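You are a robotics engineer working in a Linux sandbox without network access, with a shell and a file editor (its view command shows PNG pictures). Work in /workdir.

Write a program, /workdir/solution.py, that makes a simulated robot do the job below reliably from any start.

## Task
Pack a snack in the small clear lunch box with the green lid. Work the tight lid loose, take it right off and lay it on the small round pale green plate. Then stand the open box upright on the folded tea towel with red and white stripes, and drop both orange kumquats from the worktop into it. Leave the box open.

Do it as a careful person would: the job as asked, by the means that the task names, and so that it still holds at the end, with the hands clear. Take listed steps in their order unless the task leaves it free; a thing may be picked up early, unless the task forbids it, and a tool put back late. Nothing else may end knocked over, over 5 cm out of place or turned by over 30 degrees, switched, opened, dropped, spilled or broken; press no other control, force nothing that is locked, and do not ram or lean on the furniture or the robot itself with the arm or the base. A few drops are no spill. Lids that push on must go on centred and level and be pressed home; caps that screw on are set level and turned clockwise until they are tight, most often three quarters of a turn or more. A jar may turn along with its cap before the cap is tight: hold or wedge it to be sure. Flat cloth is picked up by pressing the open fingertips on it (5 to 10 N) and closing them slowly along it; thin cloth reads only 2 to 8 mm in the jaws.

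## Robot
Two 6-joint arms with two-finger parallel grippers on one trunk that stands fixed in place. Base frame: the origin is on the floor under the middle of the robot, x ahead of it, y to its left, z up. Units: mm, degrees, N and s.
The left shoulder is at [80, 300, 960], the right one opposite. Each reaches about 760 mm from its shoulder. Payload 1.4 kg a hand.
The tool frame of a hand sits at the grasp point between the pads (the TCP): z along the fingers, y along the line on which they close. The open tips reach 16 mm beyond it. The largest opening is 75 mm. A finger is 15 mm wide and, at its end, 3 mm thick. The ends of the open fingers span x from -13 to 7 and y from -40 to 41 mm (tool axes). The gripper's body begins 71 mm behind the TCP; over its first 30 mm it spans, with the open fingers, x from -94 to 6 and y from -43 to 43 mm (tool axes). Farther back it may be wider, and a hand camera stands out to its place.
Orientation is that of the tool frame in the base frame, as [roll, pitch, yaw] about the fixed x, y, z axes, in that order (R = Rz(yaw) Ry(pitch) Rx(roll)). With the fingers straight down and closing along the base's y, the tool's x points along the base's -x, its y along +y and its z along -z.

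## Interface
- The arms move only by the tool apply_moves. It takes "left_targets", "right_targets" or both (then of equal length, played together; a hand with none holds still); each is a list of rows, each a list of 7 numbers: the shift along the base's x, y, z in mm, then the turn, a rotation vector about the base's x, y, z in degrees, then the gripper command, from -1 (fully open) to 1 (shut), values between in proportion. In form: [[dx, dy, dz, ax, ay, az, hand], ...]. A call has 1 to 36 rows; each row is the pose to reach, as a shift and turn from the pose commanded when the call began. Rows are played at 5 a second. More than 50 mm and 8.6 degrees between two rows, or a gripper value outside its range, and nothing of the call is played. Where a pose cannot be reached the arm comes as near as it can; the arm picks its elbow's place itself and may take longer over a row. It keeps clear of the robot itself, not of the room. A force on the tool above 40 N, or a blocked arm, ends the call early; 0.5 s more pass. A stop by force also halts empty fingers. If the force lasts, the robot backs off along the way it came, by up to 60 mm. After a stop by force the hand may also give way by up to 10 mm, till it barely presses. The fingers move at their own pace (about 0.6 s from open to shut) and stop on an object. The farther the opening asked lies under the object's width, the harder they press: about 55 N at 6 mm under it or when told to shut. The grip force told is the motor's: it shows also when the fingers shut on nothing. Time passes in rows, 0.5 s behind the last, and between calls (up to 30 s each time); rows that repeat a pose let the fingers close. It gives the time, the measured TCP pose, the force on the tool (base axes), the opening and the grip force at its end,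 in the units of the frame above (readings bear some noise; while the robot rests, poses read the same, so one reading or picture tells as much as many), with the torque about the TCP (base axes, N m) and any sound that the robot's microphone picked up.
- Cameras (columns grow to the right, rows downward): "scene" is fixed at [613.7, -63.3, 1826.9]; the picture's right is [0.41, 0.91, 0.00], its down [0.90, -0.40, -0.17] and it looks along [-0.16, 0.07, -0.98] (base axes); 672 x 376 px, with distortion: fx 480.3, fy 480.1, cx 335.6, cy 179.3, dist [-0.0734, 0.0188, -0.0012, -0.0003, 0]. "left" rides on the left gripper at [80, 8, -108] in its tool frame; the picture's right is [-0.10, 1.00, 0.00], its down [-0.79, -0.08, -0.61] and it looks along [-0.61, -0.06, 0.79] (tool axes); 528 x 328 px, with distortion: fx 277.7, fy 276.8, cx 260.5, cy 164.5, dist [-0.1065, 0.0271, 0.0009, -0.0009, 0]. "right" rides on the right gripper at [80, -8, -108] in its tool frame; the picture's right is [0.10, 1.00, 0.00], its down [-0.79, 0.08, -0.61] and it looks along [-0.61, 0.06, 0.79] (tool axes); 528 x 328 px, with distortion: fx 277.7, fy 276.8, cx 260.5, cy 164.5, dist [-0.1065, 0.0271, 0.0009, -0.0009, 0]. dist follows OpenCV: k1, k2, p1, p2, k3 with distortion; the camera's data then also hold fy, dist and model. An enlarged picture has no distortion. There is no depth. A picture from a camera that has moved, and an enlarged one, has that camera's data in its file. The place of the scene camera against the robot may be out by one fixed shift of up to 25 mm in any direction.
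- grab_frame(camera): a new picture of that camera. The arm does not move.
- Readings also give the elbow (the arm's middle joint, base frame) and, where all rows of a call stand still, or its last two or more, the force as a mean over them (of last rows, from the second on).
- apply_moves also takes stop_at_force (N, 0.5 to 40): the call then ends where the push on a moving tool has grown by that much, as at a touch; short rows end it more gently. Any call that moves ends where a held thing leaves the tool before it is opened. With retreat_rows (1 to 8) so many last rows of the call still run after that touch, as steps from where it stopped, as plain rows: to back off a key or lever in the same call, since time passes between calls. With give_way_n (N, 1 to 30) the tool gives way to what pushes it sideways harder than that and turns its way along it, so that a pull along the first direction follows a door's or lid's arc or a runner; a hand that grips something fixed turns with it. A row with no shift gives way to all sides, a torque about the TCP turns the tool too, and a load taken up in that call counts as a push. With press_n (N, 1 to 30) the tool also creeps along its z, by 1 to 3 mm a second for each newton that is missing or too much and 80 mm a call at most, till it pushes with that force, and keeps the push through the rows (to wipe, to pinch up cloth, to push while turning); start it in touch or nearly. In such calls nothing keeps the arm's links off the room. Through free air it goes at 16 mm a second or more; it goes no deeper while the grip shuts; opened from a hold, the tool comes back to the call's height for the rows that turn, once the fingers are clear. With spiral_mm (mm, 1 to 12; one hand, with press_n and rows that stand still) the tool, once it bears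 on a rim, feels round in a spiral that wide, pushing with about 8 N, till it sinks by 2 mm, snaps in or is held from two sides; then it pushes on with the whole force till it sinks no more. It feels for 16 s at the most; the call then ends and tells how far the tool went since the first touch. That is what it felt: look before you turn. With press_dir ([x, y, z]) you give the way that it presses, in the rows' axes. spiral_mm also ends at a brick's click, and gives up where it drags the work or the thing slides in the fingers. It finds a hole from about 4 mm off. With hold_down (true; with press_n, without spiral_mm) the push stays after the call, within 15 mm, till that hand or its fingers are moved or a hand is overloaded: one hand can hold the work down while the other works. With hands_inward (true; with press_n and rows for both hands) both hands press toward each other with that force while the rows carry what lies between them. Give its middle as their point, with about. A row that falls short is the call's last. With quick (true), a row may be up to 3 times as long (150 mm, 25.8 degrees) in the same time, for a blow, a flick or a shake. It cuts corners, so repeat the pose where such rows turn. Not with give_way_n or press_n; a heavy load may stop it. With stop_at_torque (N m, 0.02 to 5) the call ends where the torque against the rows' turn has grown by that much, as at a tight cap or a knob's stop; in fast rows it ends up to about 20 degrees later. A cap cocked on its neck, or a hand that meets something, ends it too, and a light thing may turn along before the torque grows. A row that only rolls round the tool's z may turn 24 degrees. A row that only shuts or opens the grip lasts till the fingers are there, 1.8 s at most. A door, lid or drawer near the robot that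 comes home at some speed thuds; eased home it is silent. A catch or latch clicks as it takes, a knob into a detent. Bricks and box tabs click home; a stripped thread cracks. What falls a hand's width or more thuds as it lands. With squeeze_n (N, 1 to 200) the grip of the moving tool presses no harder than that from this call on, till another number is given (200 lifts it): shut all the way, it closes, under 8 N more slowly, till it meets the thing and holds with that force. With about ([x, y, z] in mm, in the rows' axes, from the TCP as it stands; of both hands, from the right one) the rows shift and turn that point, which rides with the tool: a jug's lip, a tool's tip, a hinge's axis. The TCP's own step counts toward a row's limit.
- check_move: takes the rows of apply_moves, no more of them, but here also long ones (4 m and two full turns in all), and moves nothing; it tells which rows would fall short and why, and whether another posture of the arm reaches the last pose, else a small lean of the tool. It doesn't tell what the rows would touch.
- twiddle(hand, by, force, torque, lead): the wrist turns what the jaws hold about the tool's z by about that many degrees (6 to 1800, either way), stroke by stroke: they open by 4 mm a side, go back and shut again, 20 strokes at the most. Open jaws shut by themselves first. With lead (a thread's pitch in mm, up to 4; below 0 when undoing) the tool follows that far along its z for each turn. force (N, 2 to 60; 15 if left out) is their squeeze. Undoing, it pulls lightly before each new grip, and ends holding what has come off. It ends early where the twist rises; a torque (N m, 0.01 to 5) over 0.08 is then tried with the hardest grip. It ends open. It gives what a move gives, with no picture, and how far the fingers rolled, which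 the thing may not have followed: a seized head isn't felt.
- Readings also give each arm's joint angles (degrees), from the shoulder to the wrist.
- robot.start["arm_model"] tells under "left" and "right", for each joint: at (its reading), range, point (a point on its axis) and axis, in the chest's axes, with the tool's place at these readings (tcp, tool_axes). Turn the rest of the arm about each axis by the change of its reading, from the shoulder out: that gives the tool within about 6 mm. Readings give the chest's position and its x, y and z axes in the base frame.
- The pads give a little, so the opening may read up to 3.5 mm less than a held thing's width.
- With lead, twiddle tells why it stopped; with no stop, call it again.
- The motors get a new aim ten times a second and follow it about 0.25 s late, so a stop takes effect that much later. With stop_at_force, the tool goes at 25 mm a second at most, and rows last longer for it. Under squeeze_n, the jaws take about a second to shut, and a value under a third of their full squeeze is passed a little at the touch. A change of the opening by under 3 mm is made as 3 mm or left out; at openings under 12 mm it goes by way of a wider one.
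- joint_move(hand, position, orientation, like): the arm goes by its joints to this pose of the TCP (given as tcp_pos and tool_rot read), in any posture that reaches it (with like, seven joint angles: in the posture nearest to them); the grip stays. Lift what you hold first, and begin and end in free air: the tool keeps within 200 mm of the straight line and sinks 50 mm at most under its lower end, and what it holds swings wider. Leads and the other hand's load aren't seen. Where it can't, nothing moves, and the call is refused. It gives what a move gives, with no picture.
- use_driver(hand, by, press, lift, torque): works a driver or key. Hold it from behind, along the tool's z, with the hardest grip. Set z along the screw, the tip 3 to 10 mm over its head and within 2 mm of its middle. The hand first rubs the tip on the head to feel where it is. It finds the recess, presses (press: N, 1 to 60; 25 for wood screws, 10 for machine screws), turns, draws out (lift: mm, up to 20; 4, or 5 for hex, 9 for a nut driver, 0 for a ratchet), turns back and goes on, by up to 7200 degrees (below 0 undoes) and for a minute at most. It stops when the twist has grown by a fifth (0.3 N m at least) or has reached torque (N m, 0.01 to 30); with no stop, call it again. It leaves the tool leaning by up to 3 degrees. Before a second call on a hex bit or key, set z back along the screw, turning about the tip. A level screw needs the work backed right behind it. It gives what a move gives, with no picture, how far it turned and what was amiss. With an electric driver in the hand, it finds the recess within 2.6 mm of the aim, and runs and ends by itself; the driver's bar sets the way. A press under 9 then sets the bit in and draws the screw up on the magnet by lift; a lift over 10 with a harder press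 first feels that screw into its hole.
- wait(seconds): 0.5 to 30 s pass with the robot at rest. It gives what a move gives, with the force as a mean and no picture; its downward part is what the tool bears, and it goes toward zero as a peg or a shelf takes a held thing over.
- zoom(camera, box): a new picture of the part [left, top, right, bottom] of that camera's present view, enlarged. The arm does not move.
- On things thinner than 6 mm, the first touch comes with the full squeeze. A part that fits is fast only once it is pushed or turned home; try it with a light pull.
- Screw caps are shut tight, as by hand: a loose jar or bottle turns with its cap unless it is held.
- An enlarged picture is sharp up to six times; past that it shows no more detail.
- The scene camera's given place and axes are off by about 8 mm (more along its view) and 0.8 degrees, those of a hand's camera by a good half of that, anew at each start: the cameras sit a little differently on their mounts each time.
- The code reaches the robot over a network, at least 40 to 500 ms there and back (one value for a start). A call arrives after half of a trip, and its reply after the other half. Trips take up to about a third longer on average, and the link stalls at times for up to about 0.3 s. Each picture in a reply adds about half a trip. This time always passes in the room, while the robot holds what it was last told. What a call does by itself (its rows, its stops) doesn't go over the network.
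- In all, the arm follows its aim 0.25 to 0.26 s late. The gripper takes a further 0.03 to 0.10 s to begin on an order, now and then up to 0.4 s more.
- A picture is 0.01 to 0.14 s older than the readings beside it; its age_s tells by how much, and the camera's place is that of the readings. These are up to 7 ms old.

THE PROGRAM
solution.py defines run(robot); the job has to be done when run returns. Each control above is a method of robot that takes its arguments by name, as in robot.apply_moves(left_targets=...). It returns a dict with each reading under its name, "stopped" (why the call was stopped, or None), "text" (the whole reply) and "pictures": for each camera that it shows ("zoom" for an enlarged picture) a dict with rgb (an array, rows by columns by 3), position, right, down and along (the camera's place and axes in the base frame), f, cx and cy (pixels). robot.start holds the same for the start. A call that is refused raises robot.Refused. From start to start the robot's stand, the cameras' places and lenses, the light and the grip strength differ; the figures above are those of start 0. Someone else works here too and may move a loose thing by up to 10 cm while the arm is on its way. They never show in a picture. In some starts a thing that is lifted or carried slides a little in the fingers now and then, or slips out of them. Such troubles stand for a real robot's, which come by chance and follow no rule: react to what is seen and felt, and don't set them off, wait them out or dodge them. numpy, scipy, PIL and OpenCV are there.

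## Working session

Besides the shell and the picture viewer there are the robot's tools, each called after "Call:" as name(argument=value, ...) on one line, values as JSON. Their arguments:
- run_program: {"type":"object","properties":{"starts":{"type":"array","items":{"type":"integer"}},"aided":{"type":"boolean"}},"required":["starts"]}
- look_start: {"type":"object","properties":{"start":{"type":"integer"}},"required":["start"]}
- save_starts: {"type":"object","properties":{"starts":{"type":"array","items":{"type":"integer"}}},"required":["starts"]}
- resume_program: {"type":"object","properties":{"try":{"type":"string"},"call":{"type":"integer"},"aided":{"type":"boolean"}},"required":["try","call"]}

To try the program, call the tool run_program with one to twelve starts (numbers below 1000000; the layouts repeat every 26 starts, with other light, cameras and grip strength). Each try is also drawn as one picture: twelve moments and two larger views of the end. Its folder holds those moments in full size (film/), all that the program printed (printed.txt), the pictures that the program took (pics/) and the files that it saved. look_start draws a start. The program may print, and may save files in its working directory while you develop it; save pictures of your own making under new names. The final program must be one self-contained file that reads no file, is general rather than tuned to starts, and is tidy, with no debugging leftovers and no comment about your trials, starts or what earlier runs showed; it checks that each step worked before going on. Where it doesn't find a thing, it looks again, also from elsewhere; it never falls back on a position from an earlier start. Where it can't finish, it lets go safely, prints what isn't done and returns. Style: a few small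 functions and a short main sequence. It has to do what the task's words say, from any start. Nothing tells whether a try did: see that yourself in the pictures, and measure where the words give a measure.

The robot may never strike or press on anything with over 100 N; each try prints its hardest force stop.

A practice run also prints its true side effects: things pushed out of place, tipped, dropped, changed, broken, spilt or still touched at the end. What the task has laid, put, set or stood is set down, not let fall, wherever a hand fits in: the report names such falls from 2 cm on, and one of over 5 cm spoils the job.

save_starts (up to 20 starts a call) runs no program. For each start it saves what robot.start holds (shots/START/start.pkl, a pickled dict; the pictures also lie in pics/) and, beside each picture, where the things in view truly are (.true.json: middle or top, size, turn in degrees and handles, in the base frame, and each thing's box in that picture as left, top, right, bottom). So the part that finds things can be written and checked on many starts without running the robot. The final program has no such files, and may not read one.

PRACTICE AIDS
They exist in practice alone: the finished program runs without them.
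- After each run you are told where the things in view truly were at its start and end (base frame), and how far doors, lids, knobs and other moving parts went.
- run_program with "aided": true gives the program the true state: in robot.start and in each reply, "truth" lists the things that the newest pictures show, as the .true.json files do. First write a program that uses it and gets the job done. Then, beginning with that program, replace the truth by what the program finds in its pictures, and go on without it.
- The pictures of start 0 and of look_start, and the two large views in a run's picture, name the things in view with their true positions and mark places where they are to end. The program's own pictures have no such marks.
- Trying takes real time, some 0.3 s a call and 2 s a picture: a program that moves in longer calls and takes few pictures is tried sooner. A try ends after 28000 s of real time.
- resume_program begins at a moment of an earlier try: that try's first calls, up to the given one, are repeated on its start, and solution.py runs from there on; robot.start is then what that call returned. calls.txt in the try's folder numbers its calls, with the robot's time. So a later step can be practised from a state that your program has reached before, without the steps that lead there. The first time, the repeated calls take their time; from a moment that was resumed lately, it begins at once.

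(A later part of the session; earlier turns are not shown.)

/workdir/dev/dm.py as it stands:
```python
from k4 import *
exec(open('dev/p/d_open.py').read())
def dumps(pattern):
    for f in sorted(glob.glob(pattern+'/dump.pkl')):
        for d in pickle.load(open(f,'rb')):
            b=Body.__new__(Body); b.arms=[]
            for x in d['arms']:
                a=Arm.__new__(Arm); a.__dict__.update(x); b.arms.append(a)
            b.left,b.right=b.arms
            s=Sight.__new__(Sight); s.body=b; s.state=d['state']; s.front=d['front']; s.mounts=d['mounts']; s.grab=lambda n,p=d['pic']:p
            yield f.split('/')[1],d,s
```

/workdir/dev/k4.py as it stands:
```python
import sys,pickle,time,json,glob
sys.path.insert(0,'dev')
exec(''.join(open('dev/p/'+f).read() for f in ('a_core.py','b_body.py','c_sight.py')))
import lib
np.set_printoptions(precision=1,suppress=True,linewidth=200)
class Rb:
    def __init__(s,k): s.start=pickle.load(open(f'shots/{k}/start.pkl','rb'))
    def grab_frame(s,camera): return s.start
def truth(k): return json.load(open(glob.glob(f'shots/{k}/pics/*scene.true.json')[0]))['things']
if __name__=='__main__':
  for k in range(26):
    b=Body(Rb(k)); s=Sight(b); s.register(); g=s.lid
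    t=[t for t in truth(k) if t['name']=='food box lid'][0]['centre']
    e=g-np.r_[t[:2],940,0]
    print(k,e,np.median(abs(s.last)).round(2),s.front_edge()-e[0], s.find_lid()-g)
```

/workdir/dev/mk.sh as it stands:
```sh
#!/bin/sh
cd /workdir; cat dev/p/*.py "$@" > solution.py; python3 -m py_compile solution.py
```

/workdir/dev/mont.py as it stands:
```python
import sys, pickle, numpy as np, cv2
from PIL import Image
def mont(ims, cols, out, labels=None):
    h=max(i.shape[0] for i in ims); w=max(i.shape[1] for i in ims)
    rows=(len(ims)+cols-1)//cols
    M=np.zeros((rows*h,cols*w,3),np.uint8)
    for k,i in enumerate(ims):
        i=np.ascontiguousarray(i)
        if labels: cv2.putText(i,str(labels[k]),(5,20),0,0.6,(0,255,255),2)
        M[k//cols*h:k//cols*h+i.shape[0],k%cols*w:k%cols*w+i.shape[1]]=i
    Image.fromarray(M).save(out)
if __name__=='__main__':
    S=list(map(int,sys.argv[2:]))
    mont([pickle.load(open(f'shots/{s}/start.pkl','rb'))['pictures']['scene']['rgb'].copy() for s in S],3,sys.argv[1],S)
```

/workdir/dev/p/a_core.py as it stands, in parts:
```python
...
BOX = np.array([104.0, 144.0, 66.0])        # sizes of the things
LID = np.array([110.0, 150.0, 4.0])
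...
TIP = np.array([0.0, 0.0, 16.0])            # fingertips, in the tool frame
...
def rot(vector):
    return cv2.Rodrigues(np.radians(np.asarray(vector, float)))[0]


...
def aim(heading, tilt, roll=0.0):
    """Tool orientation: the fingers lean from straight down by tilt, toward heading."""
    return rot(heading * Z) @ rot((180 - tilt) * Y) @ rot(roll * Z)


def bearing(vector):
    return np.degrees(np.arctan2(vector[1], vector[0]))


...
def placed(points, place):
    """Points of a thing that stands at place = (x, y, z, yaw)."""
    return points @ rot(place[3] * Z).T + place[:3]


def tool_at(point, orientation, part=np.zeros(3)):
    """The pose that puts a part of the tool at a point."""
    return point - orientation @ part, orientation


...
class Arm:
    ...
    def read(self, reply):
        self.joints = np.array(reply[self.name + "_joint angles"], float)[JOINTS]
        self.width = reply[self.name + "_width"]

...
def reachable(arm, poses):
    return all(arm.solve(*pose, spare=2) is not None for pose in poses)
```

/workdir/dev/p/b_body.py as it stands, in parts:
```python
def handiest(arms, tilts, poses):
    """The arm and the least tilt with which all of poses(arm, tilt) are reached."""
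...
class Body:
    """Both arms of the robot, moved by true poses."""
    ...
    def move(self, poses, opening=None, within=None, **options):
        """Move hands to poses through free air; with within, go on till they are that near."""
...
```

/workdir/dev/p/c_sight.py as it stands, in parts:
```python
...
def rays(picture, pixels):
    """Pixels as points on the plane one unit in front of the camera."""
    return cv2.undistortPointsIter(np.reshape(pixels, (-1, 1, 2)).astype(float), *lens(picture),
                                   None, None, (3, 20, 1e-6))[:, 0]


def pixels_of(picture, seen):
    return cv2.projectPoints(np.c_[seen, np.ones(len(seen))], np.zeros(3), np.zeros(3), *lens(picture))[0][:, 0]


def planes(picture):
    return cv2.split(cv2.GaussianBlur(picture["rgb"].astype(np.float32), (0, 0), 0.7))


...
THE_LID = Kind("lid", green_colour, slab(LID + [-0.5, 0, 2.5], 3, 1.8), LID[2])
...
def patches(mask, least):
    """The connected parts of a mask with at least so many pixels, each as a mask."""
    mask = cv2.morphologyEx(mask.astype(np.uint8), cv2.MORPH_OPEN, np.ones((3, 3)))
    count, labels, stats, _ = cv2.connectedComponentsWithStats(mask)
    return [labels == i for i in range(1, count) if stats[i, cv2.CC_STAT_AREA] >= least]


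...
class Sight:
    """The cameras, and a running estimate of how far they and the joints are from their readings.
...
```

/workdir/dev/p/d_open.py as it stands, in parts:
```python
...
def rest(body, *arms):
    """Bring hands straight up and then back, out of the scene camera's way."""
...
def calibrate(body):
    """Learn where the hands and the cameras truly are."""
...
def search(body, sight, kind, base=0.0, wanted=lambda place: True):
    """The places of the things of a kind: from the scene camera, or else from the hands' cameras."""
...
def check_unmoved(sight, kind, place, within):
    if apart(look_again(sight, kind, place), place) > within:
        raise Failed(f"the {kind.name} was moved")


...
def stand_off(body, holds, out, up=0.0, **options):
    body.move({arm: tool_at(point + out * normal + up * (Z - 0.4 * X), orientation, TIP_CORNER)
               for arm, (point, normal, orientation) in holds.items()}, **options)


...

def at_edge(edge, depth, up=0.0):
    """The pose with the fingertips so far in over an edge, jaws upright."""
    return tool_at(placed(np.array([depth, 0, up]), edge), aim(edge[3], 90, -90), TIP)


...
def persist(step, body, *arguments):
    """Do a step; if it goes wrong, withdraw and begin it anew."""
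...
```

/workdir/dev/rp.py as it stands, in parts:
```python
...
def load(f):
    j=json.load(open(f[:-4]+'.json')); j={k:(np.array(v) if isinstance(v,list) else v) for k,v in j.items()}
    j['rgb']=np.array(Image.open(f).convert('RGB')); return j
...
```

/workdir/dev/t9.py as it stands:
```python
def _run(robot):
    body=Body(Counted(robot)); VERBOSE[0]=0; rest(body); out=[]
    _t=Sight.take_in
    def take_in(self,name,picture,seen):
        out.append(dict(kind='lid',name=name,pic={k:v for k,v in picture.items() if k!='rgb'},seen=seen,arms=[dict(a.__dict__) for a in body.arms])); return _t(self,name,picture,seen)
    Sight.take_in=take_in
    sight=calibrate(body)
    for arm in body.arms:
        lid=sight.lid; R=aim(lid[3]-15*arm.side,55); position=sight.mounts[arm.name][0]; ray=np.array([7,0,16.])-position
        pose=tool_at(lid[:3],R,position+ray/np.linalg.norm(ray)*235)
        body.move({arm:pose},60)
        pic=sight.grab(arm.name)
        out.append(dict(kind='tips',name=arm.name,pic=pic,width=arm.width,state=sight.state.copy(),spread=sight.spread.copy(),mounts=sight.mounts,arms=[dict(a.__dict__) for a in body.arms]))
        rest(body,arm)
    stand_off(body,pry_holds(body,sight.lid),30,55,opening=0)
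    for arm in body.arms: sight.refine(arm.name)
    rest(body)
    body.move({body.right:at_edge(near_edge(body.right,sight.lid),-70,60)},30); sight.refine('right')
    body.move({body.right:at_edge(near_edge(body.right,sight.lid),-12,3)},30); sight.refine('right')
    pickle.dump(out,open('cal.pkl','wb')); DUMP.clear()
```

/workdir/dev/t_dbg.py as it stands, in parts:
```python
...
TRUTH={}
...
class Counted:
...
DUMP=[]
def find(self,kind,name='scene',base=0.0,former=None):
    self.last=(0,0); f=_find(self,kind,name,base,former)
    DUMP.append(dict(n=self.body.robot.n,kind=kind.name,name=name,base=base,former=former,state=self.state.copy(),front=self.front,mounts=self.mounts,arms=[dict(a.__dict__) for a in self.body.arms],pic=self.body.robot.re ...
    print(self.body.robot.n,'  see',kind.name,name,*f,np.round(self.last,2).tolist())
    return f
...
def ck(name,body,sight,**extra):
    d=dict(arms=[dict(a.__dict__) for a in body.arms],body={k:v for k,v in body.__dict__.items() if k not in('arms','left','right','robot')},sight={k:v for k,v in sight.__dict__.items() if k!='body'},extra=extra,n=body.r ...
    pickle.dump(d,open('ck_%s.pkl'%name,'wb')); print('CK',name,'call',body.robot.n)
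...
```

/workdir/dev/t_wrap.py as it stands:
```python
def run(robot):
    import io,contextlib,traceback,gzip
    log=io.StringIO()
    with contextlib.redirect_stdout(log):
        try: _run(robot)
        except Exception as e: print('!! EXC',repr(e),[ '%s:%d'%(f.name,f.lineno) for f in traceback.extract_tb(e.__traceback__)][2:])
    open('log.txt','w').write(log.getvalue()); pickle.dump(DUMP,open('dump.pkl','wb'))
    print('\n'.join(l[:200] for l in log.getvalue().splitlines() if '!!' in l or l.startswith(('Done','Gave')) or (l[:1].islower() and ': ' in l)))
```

Call:
run_program(starts=[26,30,33,35,38,4,7,8])

```text
start 26: the program ran to its end; ended at 75 s after 39 calls; force stops 0; side effects: none; picture: runs/035_start26/film.png
truly, at the start (base frame, mm): food box middle [620.0, -130.0, 903.0], turned -90.0 degrees; folded tea towel middle [660.0, 70.0, 878.0], turned -90.0 degrees; kumquat middle [530.0, -30.0, 883.0], turned -90.0 degrees; kumquat middle [529.0, 50.0, 883.0], turned -90.0 degrees; small plate middle [600.0, -330.0, 880.0], turned -90.0 degrees; food box lid middle [620.0, -130.0, 938.0], turned -90.0 degrees; peninsula top drawer middle [737.0, 118.0, 708.0], slid to 0.0 (shut 0.0, open 450.0); tumbler middle [845.0, 300.0, 925.0], turned -90.0 degrees
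truly, at the end (base frame, mm): food box middle [620.0, -130.0, 903.0], turned -90.0 degrees; folded tea towel middle [660.0, 70.0, 878.0], turned -90.0 degrees; kumquat middle [530.0, -30.0, 883.0], turned -90.0 degrees; kumquat middle [529.0, 50.0, 883.0], turned -90.0 degrees; food box lid middle [620.0, -130.0, 938.0], turned -90.0 degrees; small plate middle [600.0, -330.0, 880.0], turned -90.0 degrees; rice bowl middle [822.0, -350.0, 897.0], turned -90.0 degrees; peninsula top drawer middle [737.0, 118.0, 708.0], slid to 0.0 (shut 0.0, open 450.0); lotus seeds jar lid middle [960.0, -70.0, 963.0], turned -90.0 degrees; lotus seeds jar middle [960.0, -70.0, 918.0], turned -90.0 degrees; tumbler middle [835.0, 180.0, 925.0], turned -90.0 degrees
truly, parts that move: peninsula top drawer slides from 0 (shut) to 450 (open) mm: 0 at the start, 0 to 0 on the way, 0 at the end

start 30: the program ran to its end; ended at 88 s after 40 calls; force stops 0; side effects: none; picture: runs/035_start30/film.png
truly, at the start (base frame, mm): food box middle [620.0, -30.0, 903.0], turned -90.0 degrees; folded tea towel middle [660.0, 170.0, 878.0], turned -90.0 degrees; kumquat middle [530.0, 70.0, 883.0], turned -90.0 degrees; kumquat middle [529.0, 150.0, 883.0], turned -90.0 degrees; small plate middle [600.0, -230.0, 880.0], turned -90.0 degrees; food box lid middle [620.0, -30.0, 938.0], turned -90.0 degrees; peninsula top drawer middle [737.0, 218.0, 708.0], slid to 0.0 (shut 0.0, open 450.0); peninsula cupboard door middle [539.0, -366.0, 479.0], turned to 0.0 degrees (shut 0.0, open 88.0); tumbler middle [835.0, 280.0, 925.0], turned -90.0 degrees
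truly, at the end (base frame, mm): food box middle [620.0, -30.0, 903.0], turned -90.0 degrees; folded tea towel middle [660.0, 170.0, 878.0], turned -90.0 degrees; kumquat middle [530.0, 70.0, 883.0], turned -90.0 degrees; kumquat middle [529.0, 150.0, 883.0], turned -90.0 degrees; food box lid middle [620.0, -30.0, 938.0], turned -90.0 degrees; small plate middle [600.0, -230.0, 880.0], turned -90.0 degrees; rice bowl middle [822.0, -250.0, 897.0], turned -90.0 degrees; peninsula top drawer middle [737.0, 218.0, 708.0], slid to 0.0 (shut 0.0, open 450.0); lotus seeds jar middle [960.0, 30.0, 918.0], turned -90.0 degrees; lotus seeds jar lid middle [960.0, 30.0, 963.0], turned -90.0 degrees; tumbler middle [835.0, 280.0, 925.0], turned -90.0 degrees
truly, parts that move: peninsula top drawer slides from 0 (shut) to 450 (open) mm: 0 at the start, 0 to 0 on the way, 0 at the end; peninsula cupboard door turns from 0 (shut) to 88 (open) degrees: 0 at the start, 0 to 0 on the way, 0 at the end

start 33: the program ran to its end; ended at 77 s after 39 calls; force stops 0; side effects: none; picture: runs/035_start33/film.png
truly, at the start (base frame, mm): food box middle [620.0, -30.0, 903.0], turned -90.0 degrees; folded tea towel middle [660.0, 170.0, 878.0], turned -90.0 degrees; kumquat middle [530.0, 70.0, 883.0], turned -90.0 degrees; kumquat middle [529.0, 150.0, 883.0], turned -90.0 degrees; small plate middle [600.0, -230.0, 880.0], turned -90.0 degrees; food box lid middle [620.0, -30.0, 938.0], turned -90.0 degrees; peninsula top drawer middle [737.0, 218.0, 708.0], slid to 0.0 (shut 0.0, open 450.0); rice bowl middle [822.0, -250.0, 897.0], turned -90.0 degrees; peninsula cupboard door middle [539.0, -366.0, 479.0], turned to 0.0 degrees (shut 0.0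, open 88.0); tumbler middle [835.0, 280.0, 925.0], turned -90.0 degrees
truly, at the end (base frame, mm): food box middle [620.0, -30.0, 903.0], turned -90.0 degrees; folded tea towel middle [660.0, 170.0, 878.0], turned -90.0 degrees; kumquat middle [530.0, 70.0, 883.0], turned -90.0 degrees; kumquat middle [529.0, 150.0, 883.0], turned -90.0 degrees; food box lid middle [620.0, -30.0, 938.0], turned -90.0 degrees; small plate middle [600.0, -230.0, 880.0], turned -90.0 degrees; rice bowl middle [822.0, -250.0, 897.0], turned -90.0 degrees; peninsula top drawer middle [737.0, 218.0, 708.0], slid to 0.0 (shut 0.0, open 450.0); tumbler middle [835.0, 280.0, 925.0], turned -90.0 degrees; lotus seeds jar middle [960.0, 30.0, 918.0], turned -90.0 degrees; lotus seeds jar lid middle [960.0, 30.0, 963.0], turned -90.0 degrees
truly, parts that move: peninsula top drawer slides from 0 (shut) to 450 (open) mm: 0 at the start, 0 to 0 on the way, 0 at the end; peninsula cupboard door turns from 0 (shut) to 88 (open) degrees: 0 at the start, 0 to 0 on the way, 0 at the end

start 35: the program ran to its end; ended at 85 s after 39 calls; force stops 0; side effects: none; picture: runs/035_start35/film.png
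truly, at the start (base frame, mm): food box middle [620.0, -130.0, 903.0], turned -90.0 degrees; folded tea towel middle [660.0, 70.0, 878.0], turned -90.0 degrees; kumquat middle [530.0, -30.0, 883.0], turned -90.0 degrees; kumquat middle [529.0, 50.0, 883.0], turned -90.0 degrees; small plate middle [600.0, -330.0, 880.0], turned -90.0 degrees; food box lid middle [620.0, -130.0, 938.0], turned -90.0 degrees; peninsula top drawer middle [737.0, 118.0, 708.0], slid to 0.0 (shut 0.0, open 450.0); tumbler middle [845.0, 300.0, 925.0], turned -90.0 degrees
truly, at the end (base frame, mm): food box middle [620.0, -130.0, 903.0], turned -90.0 degrees; folded tea towel middle [660.0, 70.0, 878.0], turned -90.0 degrees; kumquat middle [530.0, -30.0, 883.0], turned -90.0 degrees; kumquat middle [529.0, 50.0, 883.0], turned -90.0 degrees; food box lid middle [620.0, -130.0, 938.0], turned -90.0 degrees; small plate middle [600.0, -330.0, 880.0], turned -90.0 degrees; rice bowl middle [822.0, -350.0, 897.0], turned -90.0 degrees; peninsula top drawer middle [737.0, 118.0, 708.0], slid to 0.0 (shut 0.0, open 450.0); lotus seeds jar lid middle [960.0, -70.0, 963.0], turned -90.0 degrees; lotus seeds jar middle [960.0, -70.0, 918.0], turned -90.0 degrees; tumbler middle [835.0, 180.0, 925.0], turned -90.0 degrees
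truly, parts that move: peninsula top drawer slides from 0 (shut) to 450 (open) mm: 0 at the start, 0 to 0 on the way, 0 at the end

start 38: the program ran to its end; ended at 93 s after 40 calls; force stops 0; side effects: none; picture: runs/035_start38/film.png
truly, at the start (base frame, mm): food box middle [620.0, -130.0, 903.0], turned -90.0 degrees; folded tea towel middle [660.0, 70.0, 878.0], turned -90.0 degrees; kumquat middle [530.0, -30.0, 883.0], turned -90.0 degrees; kumquat middle [529.0, 50.0, 883.0], turned -90.0 degrees; small plate middle [600.0, -330.0, 880.0], turned -90.0 degrees; food box lid middle [620.0, -130.0, 938.0], turned -90.0 degrees; peninsula top drawer middle [737.0, 118.0, 708.0], slid to 0.0 (shut 0.0, open 450.0); rice bowl middle [822.0, -350.0, 897.0], turned -90.0 degrees; tumbler middle [845.0, 300.0, 925.0], turned -90.0 degrees
truly, at the end (base frame, mm): food box middle [620.0, -130.0, 903.0], turned -90.0 degrees; folded tea towel middle [660.0, 70.0, 878.0], turned -90.0 degrees; kumquat middle [530.0, -30.0, 883.0], turned -90.0 degrees; kumquat middle [529.0, 50.0, 883.0], turned -90.0 degrees; food box lid middle [620.0, -130.0, 938.0], turned -90.0 degrees; small plate middle [600.0, -330.0, 880.0], turned -90.0 degrees; rice bowl middle [822.0, -350.0, 897.0], turned -90.0 degrees; peninsula top drawer middle [737.0, 118.0, 708.0], slid to 0.0 (shut 0.0, open 450.0); lotus seeds jar middle [960.0, -70.0, 918.0], turned -90.0 degrees; lotus seeds jar lid middle [960.0, -70.0, 963.0], turned -90.0 degrees; tumbler middle [835.0, 180.0, 925.0], turned -90.0 degrees
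truly, parts that move: peninsula top drawer slides from 0 (shut) to 450 (open) mm: 0 at the start, 0 to 0 on the way, 0 at the end

start 4: the program ran to its end; ended at 80 s after 40 calls; force stops 0; side effects: none; picture: runs/035_start4/film.png
truly, at the start (base frame, mm): food box middle [620.0, -30.0, 903.0], turned -90.0 degrees; folded tea towel middle [660.0, 170.0, 878.0], turned -90.0 degrees; kumquat middle [530.0, 70.0, 883.0], turned -90.0 degrees; kumquat middle [529.0, 150.0, 883.0], turned -90.0 degrees; small plate middle [600.0, -230.0, 880.0], turned -90.0 degrees; food box lid middle [620.0, -30.0, 938.0], turned -90.0 degrees; peninsula top drawer middle [737.0, 218.0, 708.0], slid to 0.0 (shut 0.0, open 450.0); rice bowl middle [822.0, -250.0, 897.0], turned -90.0 degrees; peninsula cupboard door middle [539.0, -366.0, 479.0], turned to 0.0 degrees (shut 0.0, open 88.0); tumbler middle [835.0, 280.0, 925.0], turned -90.0 degrees
truly, at the end (base frame, mm): food box middle [620.0, -30.0, 903.0], turned -90.0 degrees; folded tea towel middle [660.0, 170.0, 878.0], turned -90.0 degrees; kumquat middle [530.0, 70.0, 883.0], turned -90.0 degrees; kumquat middle [529.0, 150.0, 883.0], turned -90.0 degrees; food box lid middle [620.0, -30.0, 938.0], turned -90.0 degrees; small plate middle [600.0, -230.0, 880.0], turned -90.0 degrees; rice bowl middle [822.0, -250.0, 897.0], turned -90.0 degrees; peninsula top drawer middle [737.0, 218.0, 708.0], slid to 0.0 (shut 0.0, open 450.0); lotus seeds jar lid middle [960.0, 30.0, 963.0], turned -90.0 degrees; lotus seeds jar middle [960.0, 30.0, 918.0], turned -90.0 degrees; tumbler middle [835.0, 280.0, 925.0], turned -90.0 degrees
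truly, parts that move: peninsula top drawer slides from 0 (shut) to 450 (open) mm: 0 at the start, 0 to 0 on the way, 0 at the end; peninsula cupboard door turns from 0 (shut) to 88 (open) degrees: 0 at the start, 0 to 0 on the way, 0 at the end

start 7: the program ran to its end; ended at 76 s after 40 calls; force stops 0; side effects: none; picture: runs/035_start7/film.png
truly, at the start (base frame, mm): food box middle [620.0, -30.0, 903.0], turned -90.0 degrees; folded tea towel middle [660.0, 170.0, 878.0], turned -90.0 degrees; kumquat middle [530.0, 70.0, 883.0], turned -90.0 degrees; kumquat middle [529.0, 150.0, 883.0], turned -90.0 degrees; small plate middle [600.0, -230.0, 880.0], turned -90.0 degrees; food box lid middle [620.0, -30.0, 938.0], turned -90.0 degrees; peninsula top drawer middle [737.0, 218.0, 708.0], slid to 0.0 (shut 0.0, open 450.0); rice bowl middle [822.0, -250.0, 897.0], turned -90.0 degrees; peninsula cupboard door middle [539.0, -366.0, 479.0], turned to 0.0 degrees (shut 0.0, open 88.0); tumbler middle [835.0, 280.0, 925.0], turned -90.0 degrees
truly, at the end (base frame, mm): food box middle [620.0, -30.0, 903.0], turned -90.0 degrees; folded tea towel middle [660.0, 170.0, 878.0], turned -90.0 degrees; kumquat middle [530.0, 70.0, 883.0], turned -90.0 degrees; kumquat middle [529.0, 150.0, 883.0], turned -90.0 degrees; food box lid middle [620.0, -30.0, 938.0], turned -90.0 degrees; small plate middle [600.0, -230.0, 880.0], turned -90.0 degrees; rice bowl middle [822.0, -250.0, 897.0], turned -90.0 degrees; peninsula top drawer middle [737.0, 218.0, 708.0], slid to 0.0 (shut 0.0, open 450.0); lotus seeds jar middle [960.0, 30.0, 918.0], turned -90.0 degrees; lotus seeds jar lid middle [960.0, 30.0, 963.0], turned -90.0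 degrees; tumbler middle [835.0, 280.0, 925.0], turned -90.0 degrees
truly, parts that move: peninsula top drawer slides from 0 (shut) to 450 (open) mm: 0 at the start, 0 to 0 on the way, 0 at the end; peninsula cupboard door turns from 0 (shut) to 88 (open) degrees: 0 at the start, 0 to 0 on the way, 0 at the end

start 8: the program ran to its end; ended at 75 s after 40 calls; force stops 0; side effects: none; picture: runs/035_start8/film.png
truly, at the start (base frame, mm): food box middle [620.0, -80.0, 903.0], turned -90.0 degrees; folded tea towel middle [660.0, 120.0, 878.0], turned -90.0 degrees; kumquat middle [530.0, 20.0, 883.0], turned -90.0 degrees; kumquat middle [529.0, 100.0, 883.0], turned -90.0 degrees; small plate middle [600.0, -280.0, 880.0], turned -90.0 degrees; food box lid middle [620.0, -80.0, 938.0], turned -90.0 degrees; peninsula top drawer middle [737.0, 168.0, 708.0], slid to 0.0 (shut 0.0, open 450.0); rice bowl middle [822.0, -300.0, 897.0], turned -90.0 degrees; tumbler middle [835.0, 230.0, 925.0], turned -90.0 degrees; peninsula cupboard door middle [539.0, -416.0, 479.0], turned to 0.0 degrees (shut 0.0, open 88.0); tumbler middle [845.0, 350.0, 925.0], turned -90.0 degrees
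truly, at the end (base frame, mm): food box middle [620.0, -80.0, 903.0], turned -90.0 degrees; folded tea towel middle [660.0, 120.0, 878.0], turned -90.0 degrees; kumquat middle [530.0, 20.0, 883.0], turned -90.0 degrees; kumquat middle [529.0, 100.0, 883.0], turned -90.0 degrees; food box lid middle [620.0, -80.0, 938.0], turned -90.0 degrees; small plate middle [600.0, -280.0, 880.0], turned -90.0 degrees; rice bowl middle [822.0, -300.0, 897.0], turned -90.0 degrees; peninsula top drawer middle [737.0, 168.0, 708.0], slid to 0.0 (shut 0.0, open 450.0); lotus seeds jar middle [960.0, -20.0, 918.0], turned -90.0 degrees; lotus seeds jar lid middle [960.0, -20.0, 963.0], turned -90.0 degrees; tumbler middle [835.0, 230.0, 925.0], turned -90.0 degrees
truly, parts that move: peninsula top drawer slides from 0 (shut) to 450 (open) mm: 0 at the start, 0 to 0 on the way, 0 at the end; peninsula cupboard door turns from 0 (shut) to 88 (open) degrees: 0 at the start, 0 to 0 on the way, 0 at the end
```

```bash
cd /workdir; cat > dev/k26.py <<'E'
from dm import *
from mont import mont
ims=[];lab=[]
for f in sorted(glob.glob('runs/035*/cal.pkl')):
    for d in pickle.load(open(f,'rb')):
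        if d['kind']=='tips':
            ims.append(np.ascontiguousarray(d['pic']['rgb'][50:200,150:390])); lab.append(f[14:16]+d['name'][0])
mont(ims,4,'dev/v.png',lab)
E
python3 dev/k26.py
```

```text
(no output)
```

View /workdir/dev/v.png

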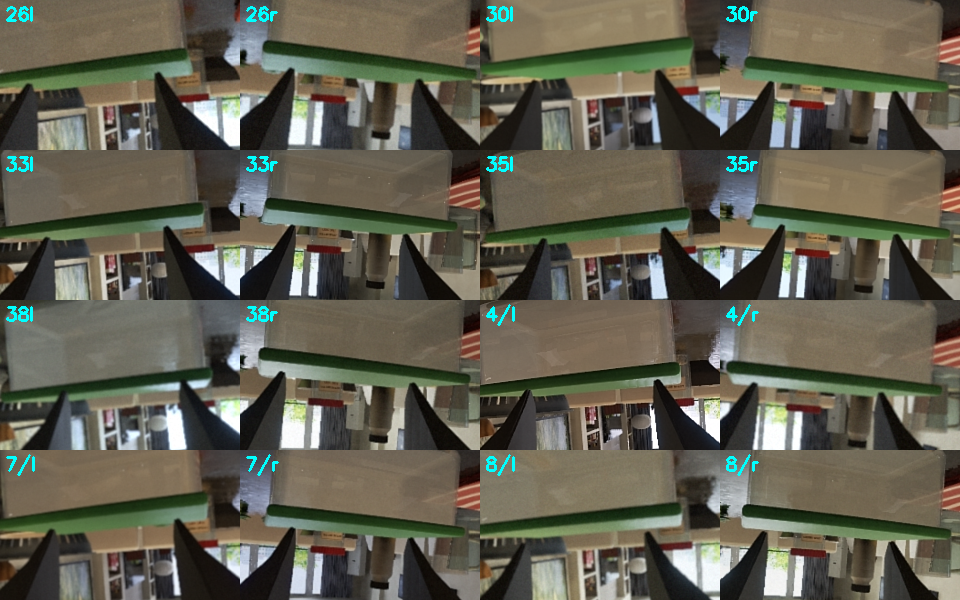

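```bash
cd /workdir; cat > dev/k27.py <<'E'
from dm import *
for run,d,s in dumps('runs/033_start26'): break
body=s.body
for a in body.arms: a.offsets=np.zeros(6)
for arm in body.arms:
  for x in (560,620,720):
    o=[]
    for y in (-230,-130,-30,70):
        lid=np.array([x,y,940.,0]); position=s.mounts[arm.name][0]; ray=np.array([7,0,16.])-position
        h=0.6*bearing(lid[:3]-arm.points[0])
        o.append(next((t for t in range(0,60,5) if reachable(arm,[tool_at(lid[:3],aim(h,t),position+ray/np.linalg.norm(ray)*215)])),None))
    print(arm.name,x,o)
print(s.mounts)
E
python3 dev/k27.py
```

```text
left 560 [55, 40, 30, 25]
left 620 [None, 50, 40, 30]
left 720 [None, None, 55, 45]
right 560 [15, 20, 25, 35]
right 620 [25, 30, 35, 45]
right 720 [40, 45, 50, None]
{'scene': (array([ 602.9,  -49. , 1830.1]), array([[ 0.3,  0.9, -0.1],
       [ 0.9, -0.3,  0. ],
       [-0. , -0.2, -1. ]])), 'right': (array([  79.5,   -6.7, -109.3]), array([[ 0.1, -0.8, -0.6],
       [ 1. ,  0.1,  0.1],
       [ 0. , -0.6,  0.8]])), 'left': (array([  78.8,    8.1, -108. ]), array([[-0.1, -0.8, -0.6],
       [ 1. , -0.1, -0.1],
       [ 0. , -0.6,  0.8]]))}
```

```bash
cd /workdir; python3 - <<'E'
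s=open('dev/t9.py').read()
a=s.index("        lid=sight.lid; R="); b=s.index("        pic=sight.grab")
s=s[:a]+'''        wall=placed(-BOX/2*[1,0,1],sight.lid); position=sight.mounts[arm.name][0]; ray=np.array([7,0,16.])-position
        def pose(arm,tilt,up=0): return tool_at(wall+up*Z,aim(0.4*bearing(wall-arm.points[0]),tilt),position+ray/np.linalg.norm(ray)*205)
        tilt=handiest([arm],range(40,66,5),lambda arm,t:[pose(arm,t),pose(arm,t,80)])[1]; print('tilt',tilt)
        body.move({arm:pose(arm,tilt,80)},60); body.move({arm:pose(arm,tilt)},60)
'''+s[b:]
s=s[:s.index("    stand_off(body")]+"    pickle.dump(out,open('cal.pkl','wb')); DUMP.clear()\n"
open('dev/t9.py','w').write(s)
E
dev/mk.sh dev/t_dbg.py dev/t9.py dev/t_wrap.py
```

```text
(no output)
```

Call:
run_program(starts=[26,30,33,35,38,7])

```text
start 26: the program ran to its end; ended at 61 s after 33 calls; force stops 0; side effects: none; picture: runs/036_start26/film.png
truly, at the start (base frame, mm): food box middle [620.0, -130.0, 903.0], turned -90.0 degrees; folded tea towel middle [660.0, 70.0, 878.0], turned -90.0 degrees; kumquat middle [530.0, -30.0, 883.0], turned -90.0 degrees; kumquat middle [529.0, 50.0, 883.0], turned -90.0 degrees; small plate middle [600.0, -330.0, 880.0], turned -90.0 degrees; food box lid middle [620.0, -130.0, 938.0], turned -90.0 degrees; peninsula top drawer middle [737.0, 118.0, 708.0], slid to 0.0 (shut 0.0, open 450.0); tumbler middle [845.0, 300.0, 925.0], turned -90.0 degrees
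truly, at the end (base frame, mm): food box middle [620.0, -130.0, 903.0], turned -90.0 degrees; folded tea towel middle [660.0, 70.0, 878.0], turned -90.0 degrees; kumquat middle [530.0, -30.0, 883.0], turned -90.0 degrees; kumquat middle [529.0, 50.0, 883.0], turned -90.0 degrees; small plate middle [600.0, -330.0, 880.0], turned -90.0 degrees; food box lid middle [620.0, -130.0, 938.0], turned -90.0 degrees
truly, parts that move: peninsula top drawer slides from 0 (shut) to 450 (open) mm: 0 at the start, 0 to 0 on the way, 0 at the end

start 30: the program ran to its end; ended at 72 s after 33 calls; force stops 0; side effects: none; picture: runs/036_start30/film.png
truly, at the start (base frame, mm): food box middle [620.0, -30.0, 903.0], turned -90.0 degrees; folded tea towel middle [660.0, 170.0, 878.0], turned -90.0 degrees; kumquat middle [530.0, 70.0, 883.0], turned -90.0 degrees; kumquat middle [529.0, 150.0, 883.0], turned -90.0 degrees; small plate middle [600.0, -230.0, 880.0], turned -90.0 degrees; food box lid middle [620.0, -30.0, 938.0], turned -90.0 degrees; peninsula top drawer middle [737.0, 218.0, 708.0], slid to 0.0 (shut 0.0, open 450.0); peninsula cupboard door middle [539.0, -366.0, 479.0], turned to 0.0 degrees (shut 0.0, open 88.0); tumbler middle [835.0, 280.0, 925.0], turned -90.0 degrees
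truly, at the end (base frame, mm): food box middle [620.0, -30.0, 903.0], turned -90.0 degrees; folded tea towel middle [660.0, 170.0, 878.0], turned -90.0 degrees; kumquat middle [530.0, 70.0, 883.0], turned -90.0 degrees; kumquat middle [529.0, 150.0, 883.0], turned -90.0 degrees; small plate middle [600.0, -230.0, 880.0], turned -90.0 degrees; food box lid middle [620.0, -30.0, 938.0], turned -90.0 degrees
truly, parts that move: peninsula top drawer slides from 0 (shut) to 450 (open) mm: 0 at the start, 0 to 0 on the way, 0 at the end; peninsula cupboard door turns from 0 (shut) to 88 (open) degrees: 0 at the start, 0 to 0 on the way, 0 at the end

start 33: the program ran to its end; ended at 64 s after 33 calls; force stops 0; side effects: none; picture: runs/036_start33/film.png
truly, at the start (base frame, mm): food box middle [620.0, -30.0, 903.0], turned -90.0 degrees; folded tea towel middle [660.0, 170.0, 878.0], turned -90.0 degrees; kumquat middle [530.0, 70.0, 883.0], turned -90.0 degrees; kumquat middle [529.0, 150.0, 883.0], turned -90.0 degrees; small plate middle [600.0, -230.0, 880.0], turned -90.0 degrees; food box lid middle [620.0, -30.0, 938.0], turned -90.0 degrees; peninsula top drawer middle [737.0, 218.0, 708.0], slid to 0.0 (shut 0.0, open 450.0); rice bowl middle [822.0, -250.0, 897.0], turned -90.0 degrees; peninsula cupboard door middle [539.0, -366.0, 479.0], turned to 0.0 degrees (shut 0.0, open 88.0); tumbler middle [835.0, 280.0, 925.0], turned -90.0 degrees
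truly, at the end (base frame, mm): food box middle [620.0, -30.0, 903.0], turned -90.0 degrees; folded tea towel middle [660.0, 170.0, 878.0], turned -90.0 degrees; kumquat middle [530.0, 70.0, 883.0], turned -90.0 degrees; kumquat middle [529.0, 150.0, 883.0], turned -90.0 degrees; small plate middle [600.0, -230.0, 880.0], turned -90.0 degrees; food box lid middle [620.0, -30.0, 938.0], turned -90.0 degrees
truly, parts that move: peninsula top drawer slides from 0 (shut) to 450 (open) mm: 0 at the start, 0 to 0 on the way, 0 at the end; peninsula cupboard door turns from 0 (shut) to 88 (open) degrees: 0 at the start, 0 to 0 on the way, 0 at the end

start 35: the program ran to its end; ended at 70 s after 33 calls; force stops 0; side effects: none; picture: runs/036_start35/film.png
truly, at the start (base frame, mm): food box middle [620.0, -130.0, 903.0], turned -90.0 degrees; folded tea towel middle [660.0, 70.0, 878.0], turned -90.0 degrees; kumquat middle [530.0, -30.0, 883.0], turned -90.0 degrees; kumquat middle [529.0, 50.0, 883.0], turned -90.0 degrees; small plate middle [600.0, -330.0, 880.0], turned -90.0 degrees; food box lid middle [620.0, -130.0, 938.0], turned -90.0 degrees; peninsula top drawer middle [737.0, 118.0, 708.0], slid to 0.0 (shut 0.0, open 450.0); tumbler middle [845.0, 300.0, 925.0], turned -90.0 degrees
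truly, at the end (base frame, mm): food box middle [620.0, -130.0, 903.0], turned -90.0 degrees; folded tea towel middle [660.0, 70.0, 878.0], turned -90.0 degrees; kumquat middle [530.0, -30.0, 883.0], turned -90.0 degrees; kumquat middle [529.0, 50.0, 883.0], turned -90.0 degrees; small plate middle [600.0, -330.0, 880.0], turned -90.0 degrees; food box lid middle [620.0, -130.0, 938.0], turned -90.0 degrees
truly, parts that move: peninsula top drawer slides from 0 (shut) to 450 (open) mm: 0 at the start, 0 to 0 on the way, 0 at the end

start 38: the program ran to its end; ended at 76 s after 33 calls; force stops 0; side effects: none; picture: runs/036_start38/film.png
truly, at the start (base frame, mm): food box middle [620.0, -130.0, 903.0], turned -90.0 degrees; folded tea towel middle [660.0, 70.0, 878.0], turned -90.0 degrees; kumquat middle [530.0, -30.0, 883.0], turned -90.0 degrees; kumquat middle [529.0, 50.0, 883.0], turned -90.0 degrees; small plate middle [600.0, -330.0, 880.0], turned -90.0 degrees; food box lid middle [620.0, -130.0, 938.0], turned -90.0 degrees; peninsula top drawer middle [737.0, 118.0, 708.0], slid to 0.0 (shut 0.0, open 450.0); rice bowl middle [822.0, -350.0, 897.0], turned -90.0 degrees; tumbler middle [845.0, 300.0, 925.0], turned -90.0 degrees
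truly, at the end (base frame, mm): food box middle [620.0, -130.0, 903.0], turned -90.0 degrees; folded tea towel middle [660.0, 70.0, 878.0], turned -90.0 degrees; kumquat middle [530.0, -30.0, 883.0], turned -90.0 degrees; kumquat middle [529.0, 50.0, 883.0], turned -90.0 degrees; small plate middle [600.0, -330.0, 880.0], turned -90.0 degrees; food box lid middle [620.0, -130.0, 938.0], turned -90.0 degrees
truly, parts that move: peninsula top drawer slides from 0 (shut) to 450 (open) mm: 0 at the start, 0 to 0 on the way, 0 at the end

start 7: the program ran to its end; ended at 62 s after 33 calls; force stops 0; side effects: none; picture: runs/036_start7/film.png
truly, at the start (base frame, mm): food box middle [620.0, -30.0, 903.0], turned -90.0 degrees; folded tea towel middle [660.0, 170.0, 878.0], turned -90.0 degrees; kumquat middle [530.0, 70.0, 883.0], turned -90.0 degrees; kumquat middle [529.0, 150.0, 883.0], turned -90.0 degrees; small plate middle [600.0, -230.0, 880.0], turned -90.0 degrees; food box lid middle [620.0, -30.0, 938.0], turned -90.0 degrees; peninsula top drawer middle [737.0, 218.0, 708.0], slid to 0.0 (shut 0.0, open 450.0); rice bowl middle [822.0, -250.0, 897.0], turned -90.0 degrees; peninsula cupboard door middle [539.0, -366.0, 479.0], turned to 0.0 degrees (shut 0.0, open 88.0); tumbler middle [835.0, 280.0, 925.0], turned -90.0 degrees
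truly, at the end (base frame, mm): food box middle [620.0, -30.0, 903.0], turned -90.0 degrees; folded tea towel middle [660.0, 170.0, 878.0], turned -90.0 degrees; kumquat middle [530.0, 70.0, 883.0], turned -90.0 degrees; kumquat middle [529.0, 150.0, 883.0], turned -90.0 degrees; small plate middle [600.0, -230.0, 880.0], turned -90.0 degrees; food box lid middle [620.0, -30.0, 938.0], turned -90.0 degrees
truly, parts that move: peninsula top drawer slides from 0 (shut) to 450 (open) mm: 0 at the start, 0 to 0 on the way, 0 at the end; peninsula cupboard door turns from 0 (shut) to 88 (open) degrees: 0 at the start, 0 to 0 on the way, 0 at the end
```

```bash
cd /workdir; sed -i 's/035\*/036*/' dev/k26.py; python3 dev/k26.py; grep -h tilt runs/036*/log.txt | tr '\n' ' '
```

```text
tilt 50 tilt 40 tilt 40 tilt 40 tilt 40 tilt 40 tilt 50 tilt 40 tilt 50 tilt 40 tilt 40 tilt 40 
```

View /workdir/dev/v.png

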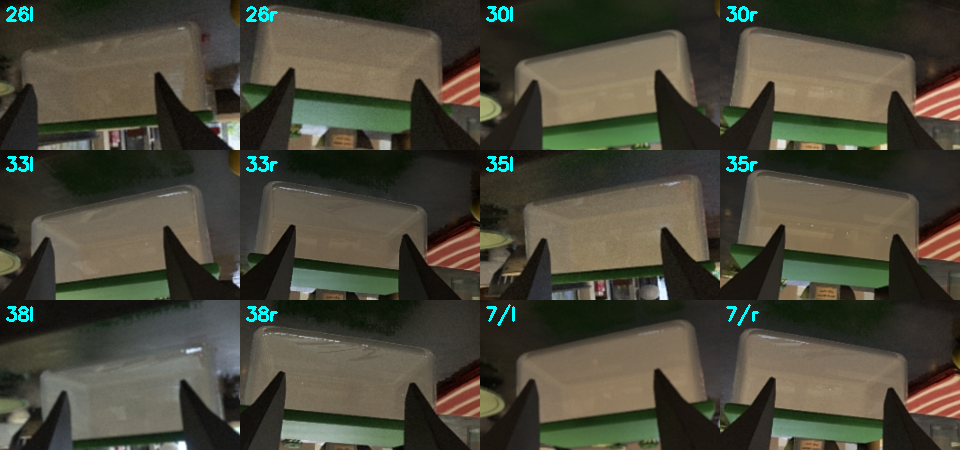

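```bash
cd /workdir; cat > dev/k28.py <<'E'
from dm import *
from mont import mont
def fingertip(grey, guess):
    window = cv2.resize(cv2.getRectSubPix(grey, (25, 31), tuple(guess)), None, fx=4, fy=4, interpolation=cv2.INTER_CUBIC)
    light, dark = np.median(window[:30]), np.percentile(window, 4)
    fingers = [patch for patch in patches(window < (light + dark) / 2, 100) if patch[-1].any()]
    if dark > 0.7 * light or not fingers: return None
    rows, columns = np.nonzero(max(fingers, key=lambda patch: patch[-1].sum()))
    return guess + (np.r_[columns[rows < rows.min() + 6].mean(), rows.min()] + 0.5) / 4 - [12.5, 15.5]
ims=[];lab=[];D=[]
for f in sorted(glob.glob('runs/036*/cal.pkl')):
    for d in pickle.load(open(f,'rb')):
        if d['kind']=='tips':
            pic=d['pic']; m=d['state'][Sight.MOUNTS[d['name']]]; p0,A0=d['mounts'][d['name']]
            p,A=p0+m[:3],rot(m[3:])@A0
            tips=np.array([[5,s*(d['width']/2+1),15] for s in (-1,1)]); c=(tips-p)@A; g=pixels_of(pic,c[:,:2]/c[:,2:])
            grey=planes(pic)[1]; F=np.array([fingertip(grey,x) for x in g]); 
            r=np.c_[rays(pic,F),[1,1]]@A.T
            # tips at equal x,z: solve
            def res(v):
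                t=np.array([[v[0],v[1]+s*(d['width']/2+1),v[2]] for s in (-1,1)]); c=(t-p)@A; return (c[:,:2]/c[:,2:]-rays(pic,F)).ravel()*277
            o=least_squares(res,[5,0,15]); D.append(o.x)
            sd=np.sqrt(np.diag(d['spread']))[Sight.MOUNTS[d['name']]]
            print(f[14:16],d['name'][0],(F-g).ravel(),'apex',o.x,'res',abs(o.fun).max().round(1),'mount',m[:3],'al %.1f'%(m[:3]@A[:,2]),sd[:3])
            for x,y in zip(g,F):
                im=cv2.resize(cv2.getRectSubPix(pic['rgb'],(25,31),tuple(x)),None,fx=4,fy=4,interpolation=cv2.INTER_CUBIC); im=np.clip(im*1.8,0,255).astype(np.uint8)
                cv2.drawMarker(im,tuple(((y-x+[12.5,15.5])*4).astype(int).tolist()),(255,0,0),cv2.MARKER_CROSS,6); ims.append(im); lab.append('')
D=np.array(D); print(D.mean(0),D.std(0))
mont(ims,8,'dev/v.png',lab)
E
python3 dev/k28.py
```

```text
26 l [-7.1  2.9  2.9  1.9] apex [ 9.7 -0.   4.6] res 0.1 mount [-4.7  6.3 -0.4] al 2.2 [0.9 1.2 2.5]
26 r [-3.7  1.1  6.   2.1] apex [9.8 0.  4.8] res 0.1 mount [-5.2 -1.9 -2.7] al 0.9 [0.9 1.2 2.4]
30 l [-3.3  0.4  4.7 -0.1] apex [9.6 0.6 6.6] res 0.1 mount [-1.2 -2.9 -5.4] al -3.4 [0.9 1.2 2.4]
30 r [-5.7  2.4  4.   2.4] apex [10.1 -1.   4.4] res 0.4 mount [ 3.8 -2.1 -3.5] al -5.2 [0.9 1.2 2.4]
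33 l [-2.3 -0.4  2.2 -1.9] apex [ 8.4  0.4 10.5] res 0.6 mount [ 1.7  1.7 -2.6] al -3.2 [0.9 1.2 2.5]
33 r [-4.2 -0.6  3.8  0.1] apex [10.9 -0.7  5.2] res 0.1 mount [  9.6  -1.6 -17.8] al -20.1 [1.  1.2 2.5]
35 l [-3.2  0.1  2.4 -0.9] apex [ 8.8 -0.2  9.1] res 0.3 mount [ 3.3 -7.5 -4.3] al -5.0 [0.9 1.2 2.5]
35 r [-3.9 -0.4  2.4 -0.6] apex [ 9.5 -1.1  7.8] res 0.4 mount [  5.9  -5.5 -12.1] al -13.4 [0.8 1.2 2.2]
38 l [-2.9 -0.1  1.6 -1.4] apex [ 8.4 -0.3 10.4] res 0.4 mount [ 4.  -7.9 -3.1] al -4.5 [0.9 1.2 2.5]
38 r [-6.4  2.1  6.9  3.1] apex [11.4 -0.3  1.3] res 0.0 mount [-2.8  1.5 -2.7] al -0.4 [1.  1.2 2.6]
7/ l [-1.7 -0.4  3.9 -0.4] apex [8.2 0.8 9.6] res 0.2 mount [-3.2 -1.7 -1.4] al 1.0 [0.9 1.2 2.4]
7/ r [-5.   3.1  5.8  4.6] apex [11.  -0.4  1.2] res 0.4 mount [  7.4  -2.  -12.1] al -14.2 [1.  1.2 2.5]
[ 9.6 -0.2  6.3] [1.  0.6 3.1]
```

View /workdir/dev/v.png

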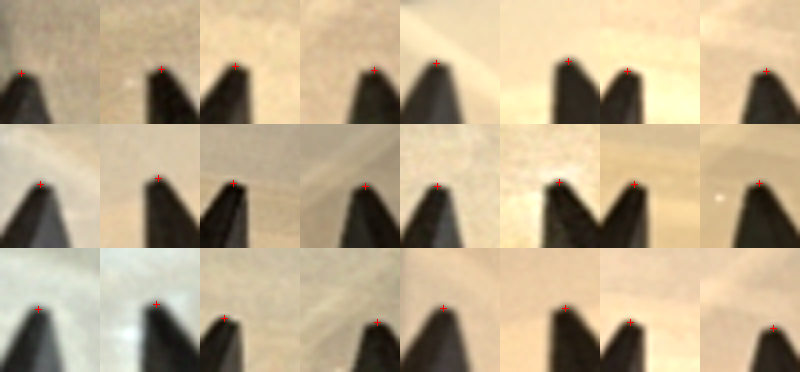

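```bash
cd /workdir; cat > dev/k29.py <<'E'
from dm import *
last=None
for run,d,s in dumps('runs/03[012]*'):
    t=d['truth']
    if d['kind']=='lid' and 'food box' in t and 'food box lid' in t:
        o=np.subtract(t['food box lid']['centre'],t['food box']['centre'])
        if run!=last: print('\n',run,end=' '); last=run; prev=None
        k=(tuple(np.round(o[:2],1).tolist()),round(t['food box lid']['yaw']-t['food box']['yaw'],1))
        if k!=prev and o[2]<40: print(d['n'],*k,end=' | ')
        prev=k
E
python3 dev/k29.py
```

```text
 032_start11 22 (0.0, 0.0) 0.0 | 42 (0.0, 0.0) 1.0 | 58 (-25.0, -2.0) 1.0 | 72 (-20.0, -197.0) -5.0 | 
 032_start12 22 (0.0, 0.0) 0.0 | 35 (0.0, 1.0) -1.0 | 51 (-23.0, 3.0) -1.0 | 65 (-16.0, -206.0) 2.0 | 
 032_start13 22 (0.0, 0.0) 0.0 | 34 (0.0, 1.0) -2.0 | 50 (-24.0, -2.0) -2.0 | 64 (-30.0, -200.0) 1.0 | 
 032_start14 22 (0.0, 0.0) 0.0 | 53 (-1.0, 0.0) 0.0 | 71 (-25.0, -3.0) 0.0 | 85 (-25.0, -204.0) -1.0 | 
 032_start15 22 (0.0, 0.0) 0.0 | 50 (-14.0, 3.0) 0.0 | 64 (-9.0, -201.0) 0.0 | 
 032_start4 22 (0.0, 0.0) 0.0 | 57 (-15.0, 1.0) 0.0 | 71 (-21.0, -191.0) 2.0 | 
 032_start7 22 (0.0, 0.0) 0.0 | 68 (-24.0, -2.0) -1.0 | 82 (-20.0, -202.0) -2.0 | 
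 032_start8 22 (0.0, 0.0) 0.0 | 43 (1.0, 0.0) 2.0 | 60 (-13.0, 1.0) 2.0 | 74 (-9.0, -192.0) 2.0 | 
```

```bash
cd /workdir; python3 - <<'E'
def sub(f,a,b):
    s=open(f).read(); assert s.count(a)==1,(f,a,s.count(a)); open(f,'w').write(s.replace(a,b))
sub('dev/p/d_open.py','''def at_edge(edge, depth''','''def rake_lid(body, sight):
    """Reach over the loose lid with shut fingers and draw it by its far edge, so that it overhangs the box in front."""
    def path(arm, tilt):
        return [tool_at(placed(np.array([LID[0] / 2 + beyond, 0, up]), lid), aim(lid[3], tilt, -90 * -arm.side), TIP)
                for beyond, up in ((25, 45), (25, -7), (-12, -7), (0, 45))]

    lid = search(body, sight, THE_LID, BOX[2])[0]
    arm, tilt = handiest([body.right], range(40, 71, 5), path)
    over, behind, drawn, clear = path(arm, tilt)
    body.move({arm: over}, opening=0)
    check_unmoved(sight, THE_LID, lid, 8)
    body.move({arm: behind}, step=15, within=3)
    body.move({arm: drawn}, step=8)
    body.move({arm: clear}, step=15)
    rest(body, arm)


def at_edge(edge, depth''')
E
cat > dev/t10.py <<'E'
def off():
    b,l=TRUTH['food box'],TRUTH['food box lid']; return np.subtract(l['centre'],b['centre']),l['yaw']-b['yaw'],b['centre']
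def _run(robot):
    body=Body(Counted(robot)); rest(body); sight=calibrate(body)
    persist(loosen_lid,body,sight); sight.find(THE_LID,base=66); ck('loose',body,sight); print('!! before',*off())
    rake_lid(body,sight); sight.find(THE_LID,base=66); print('!! after',*off())
E
dev/mk.sh dev/t_dbg.py dev/t10.py dev/t_wrap.py
```

```text
(no output)
```

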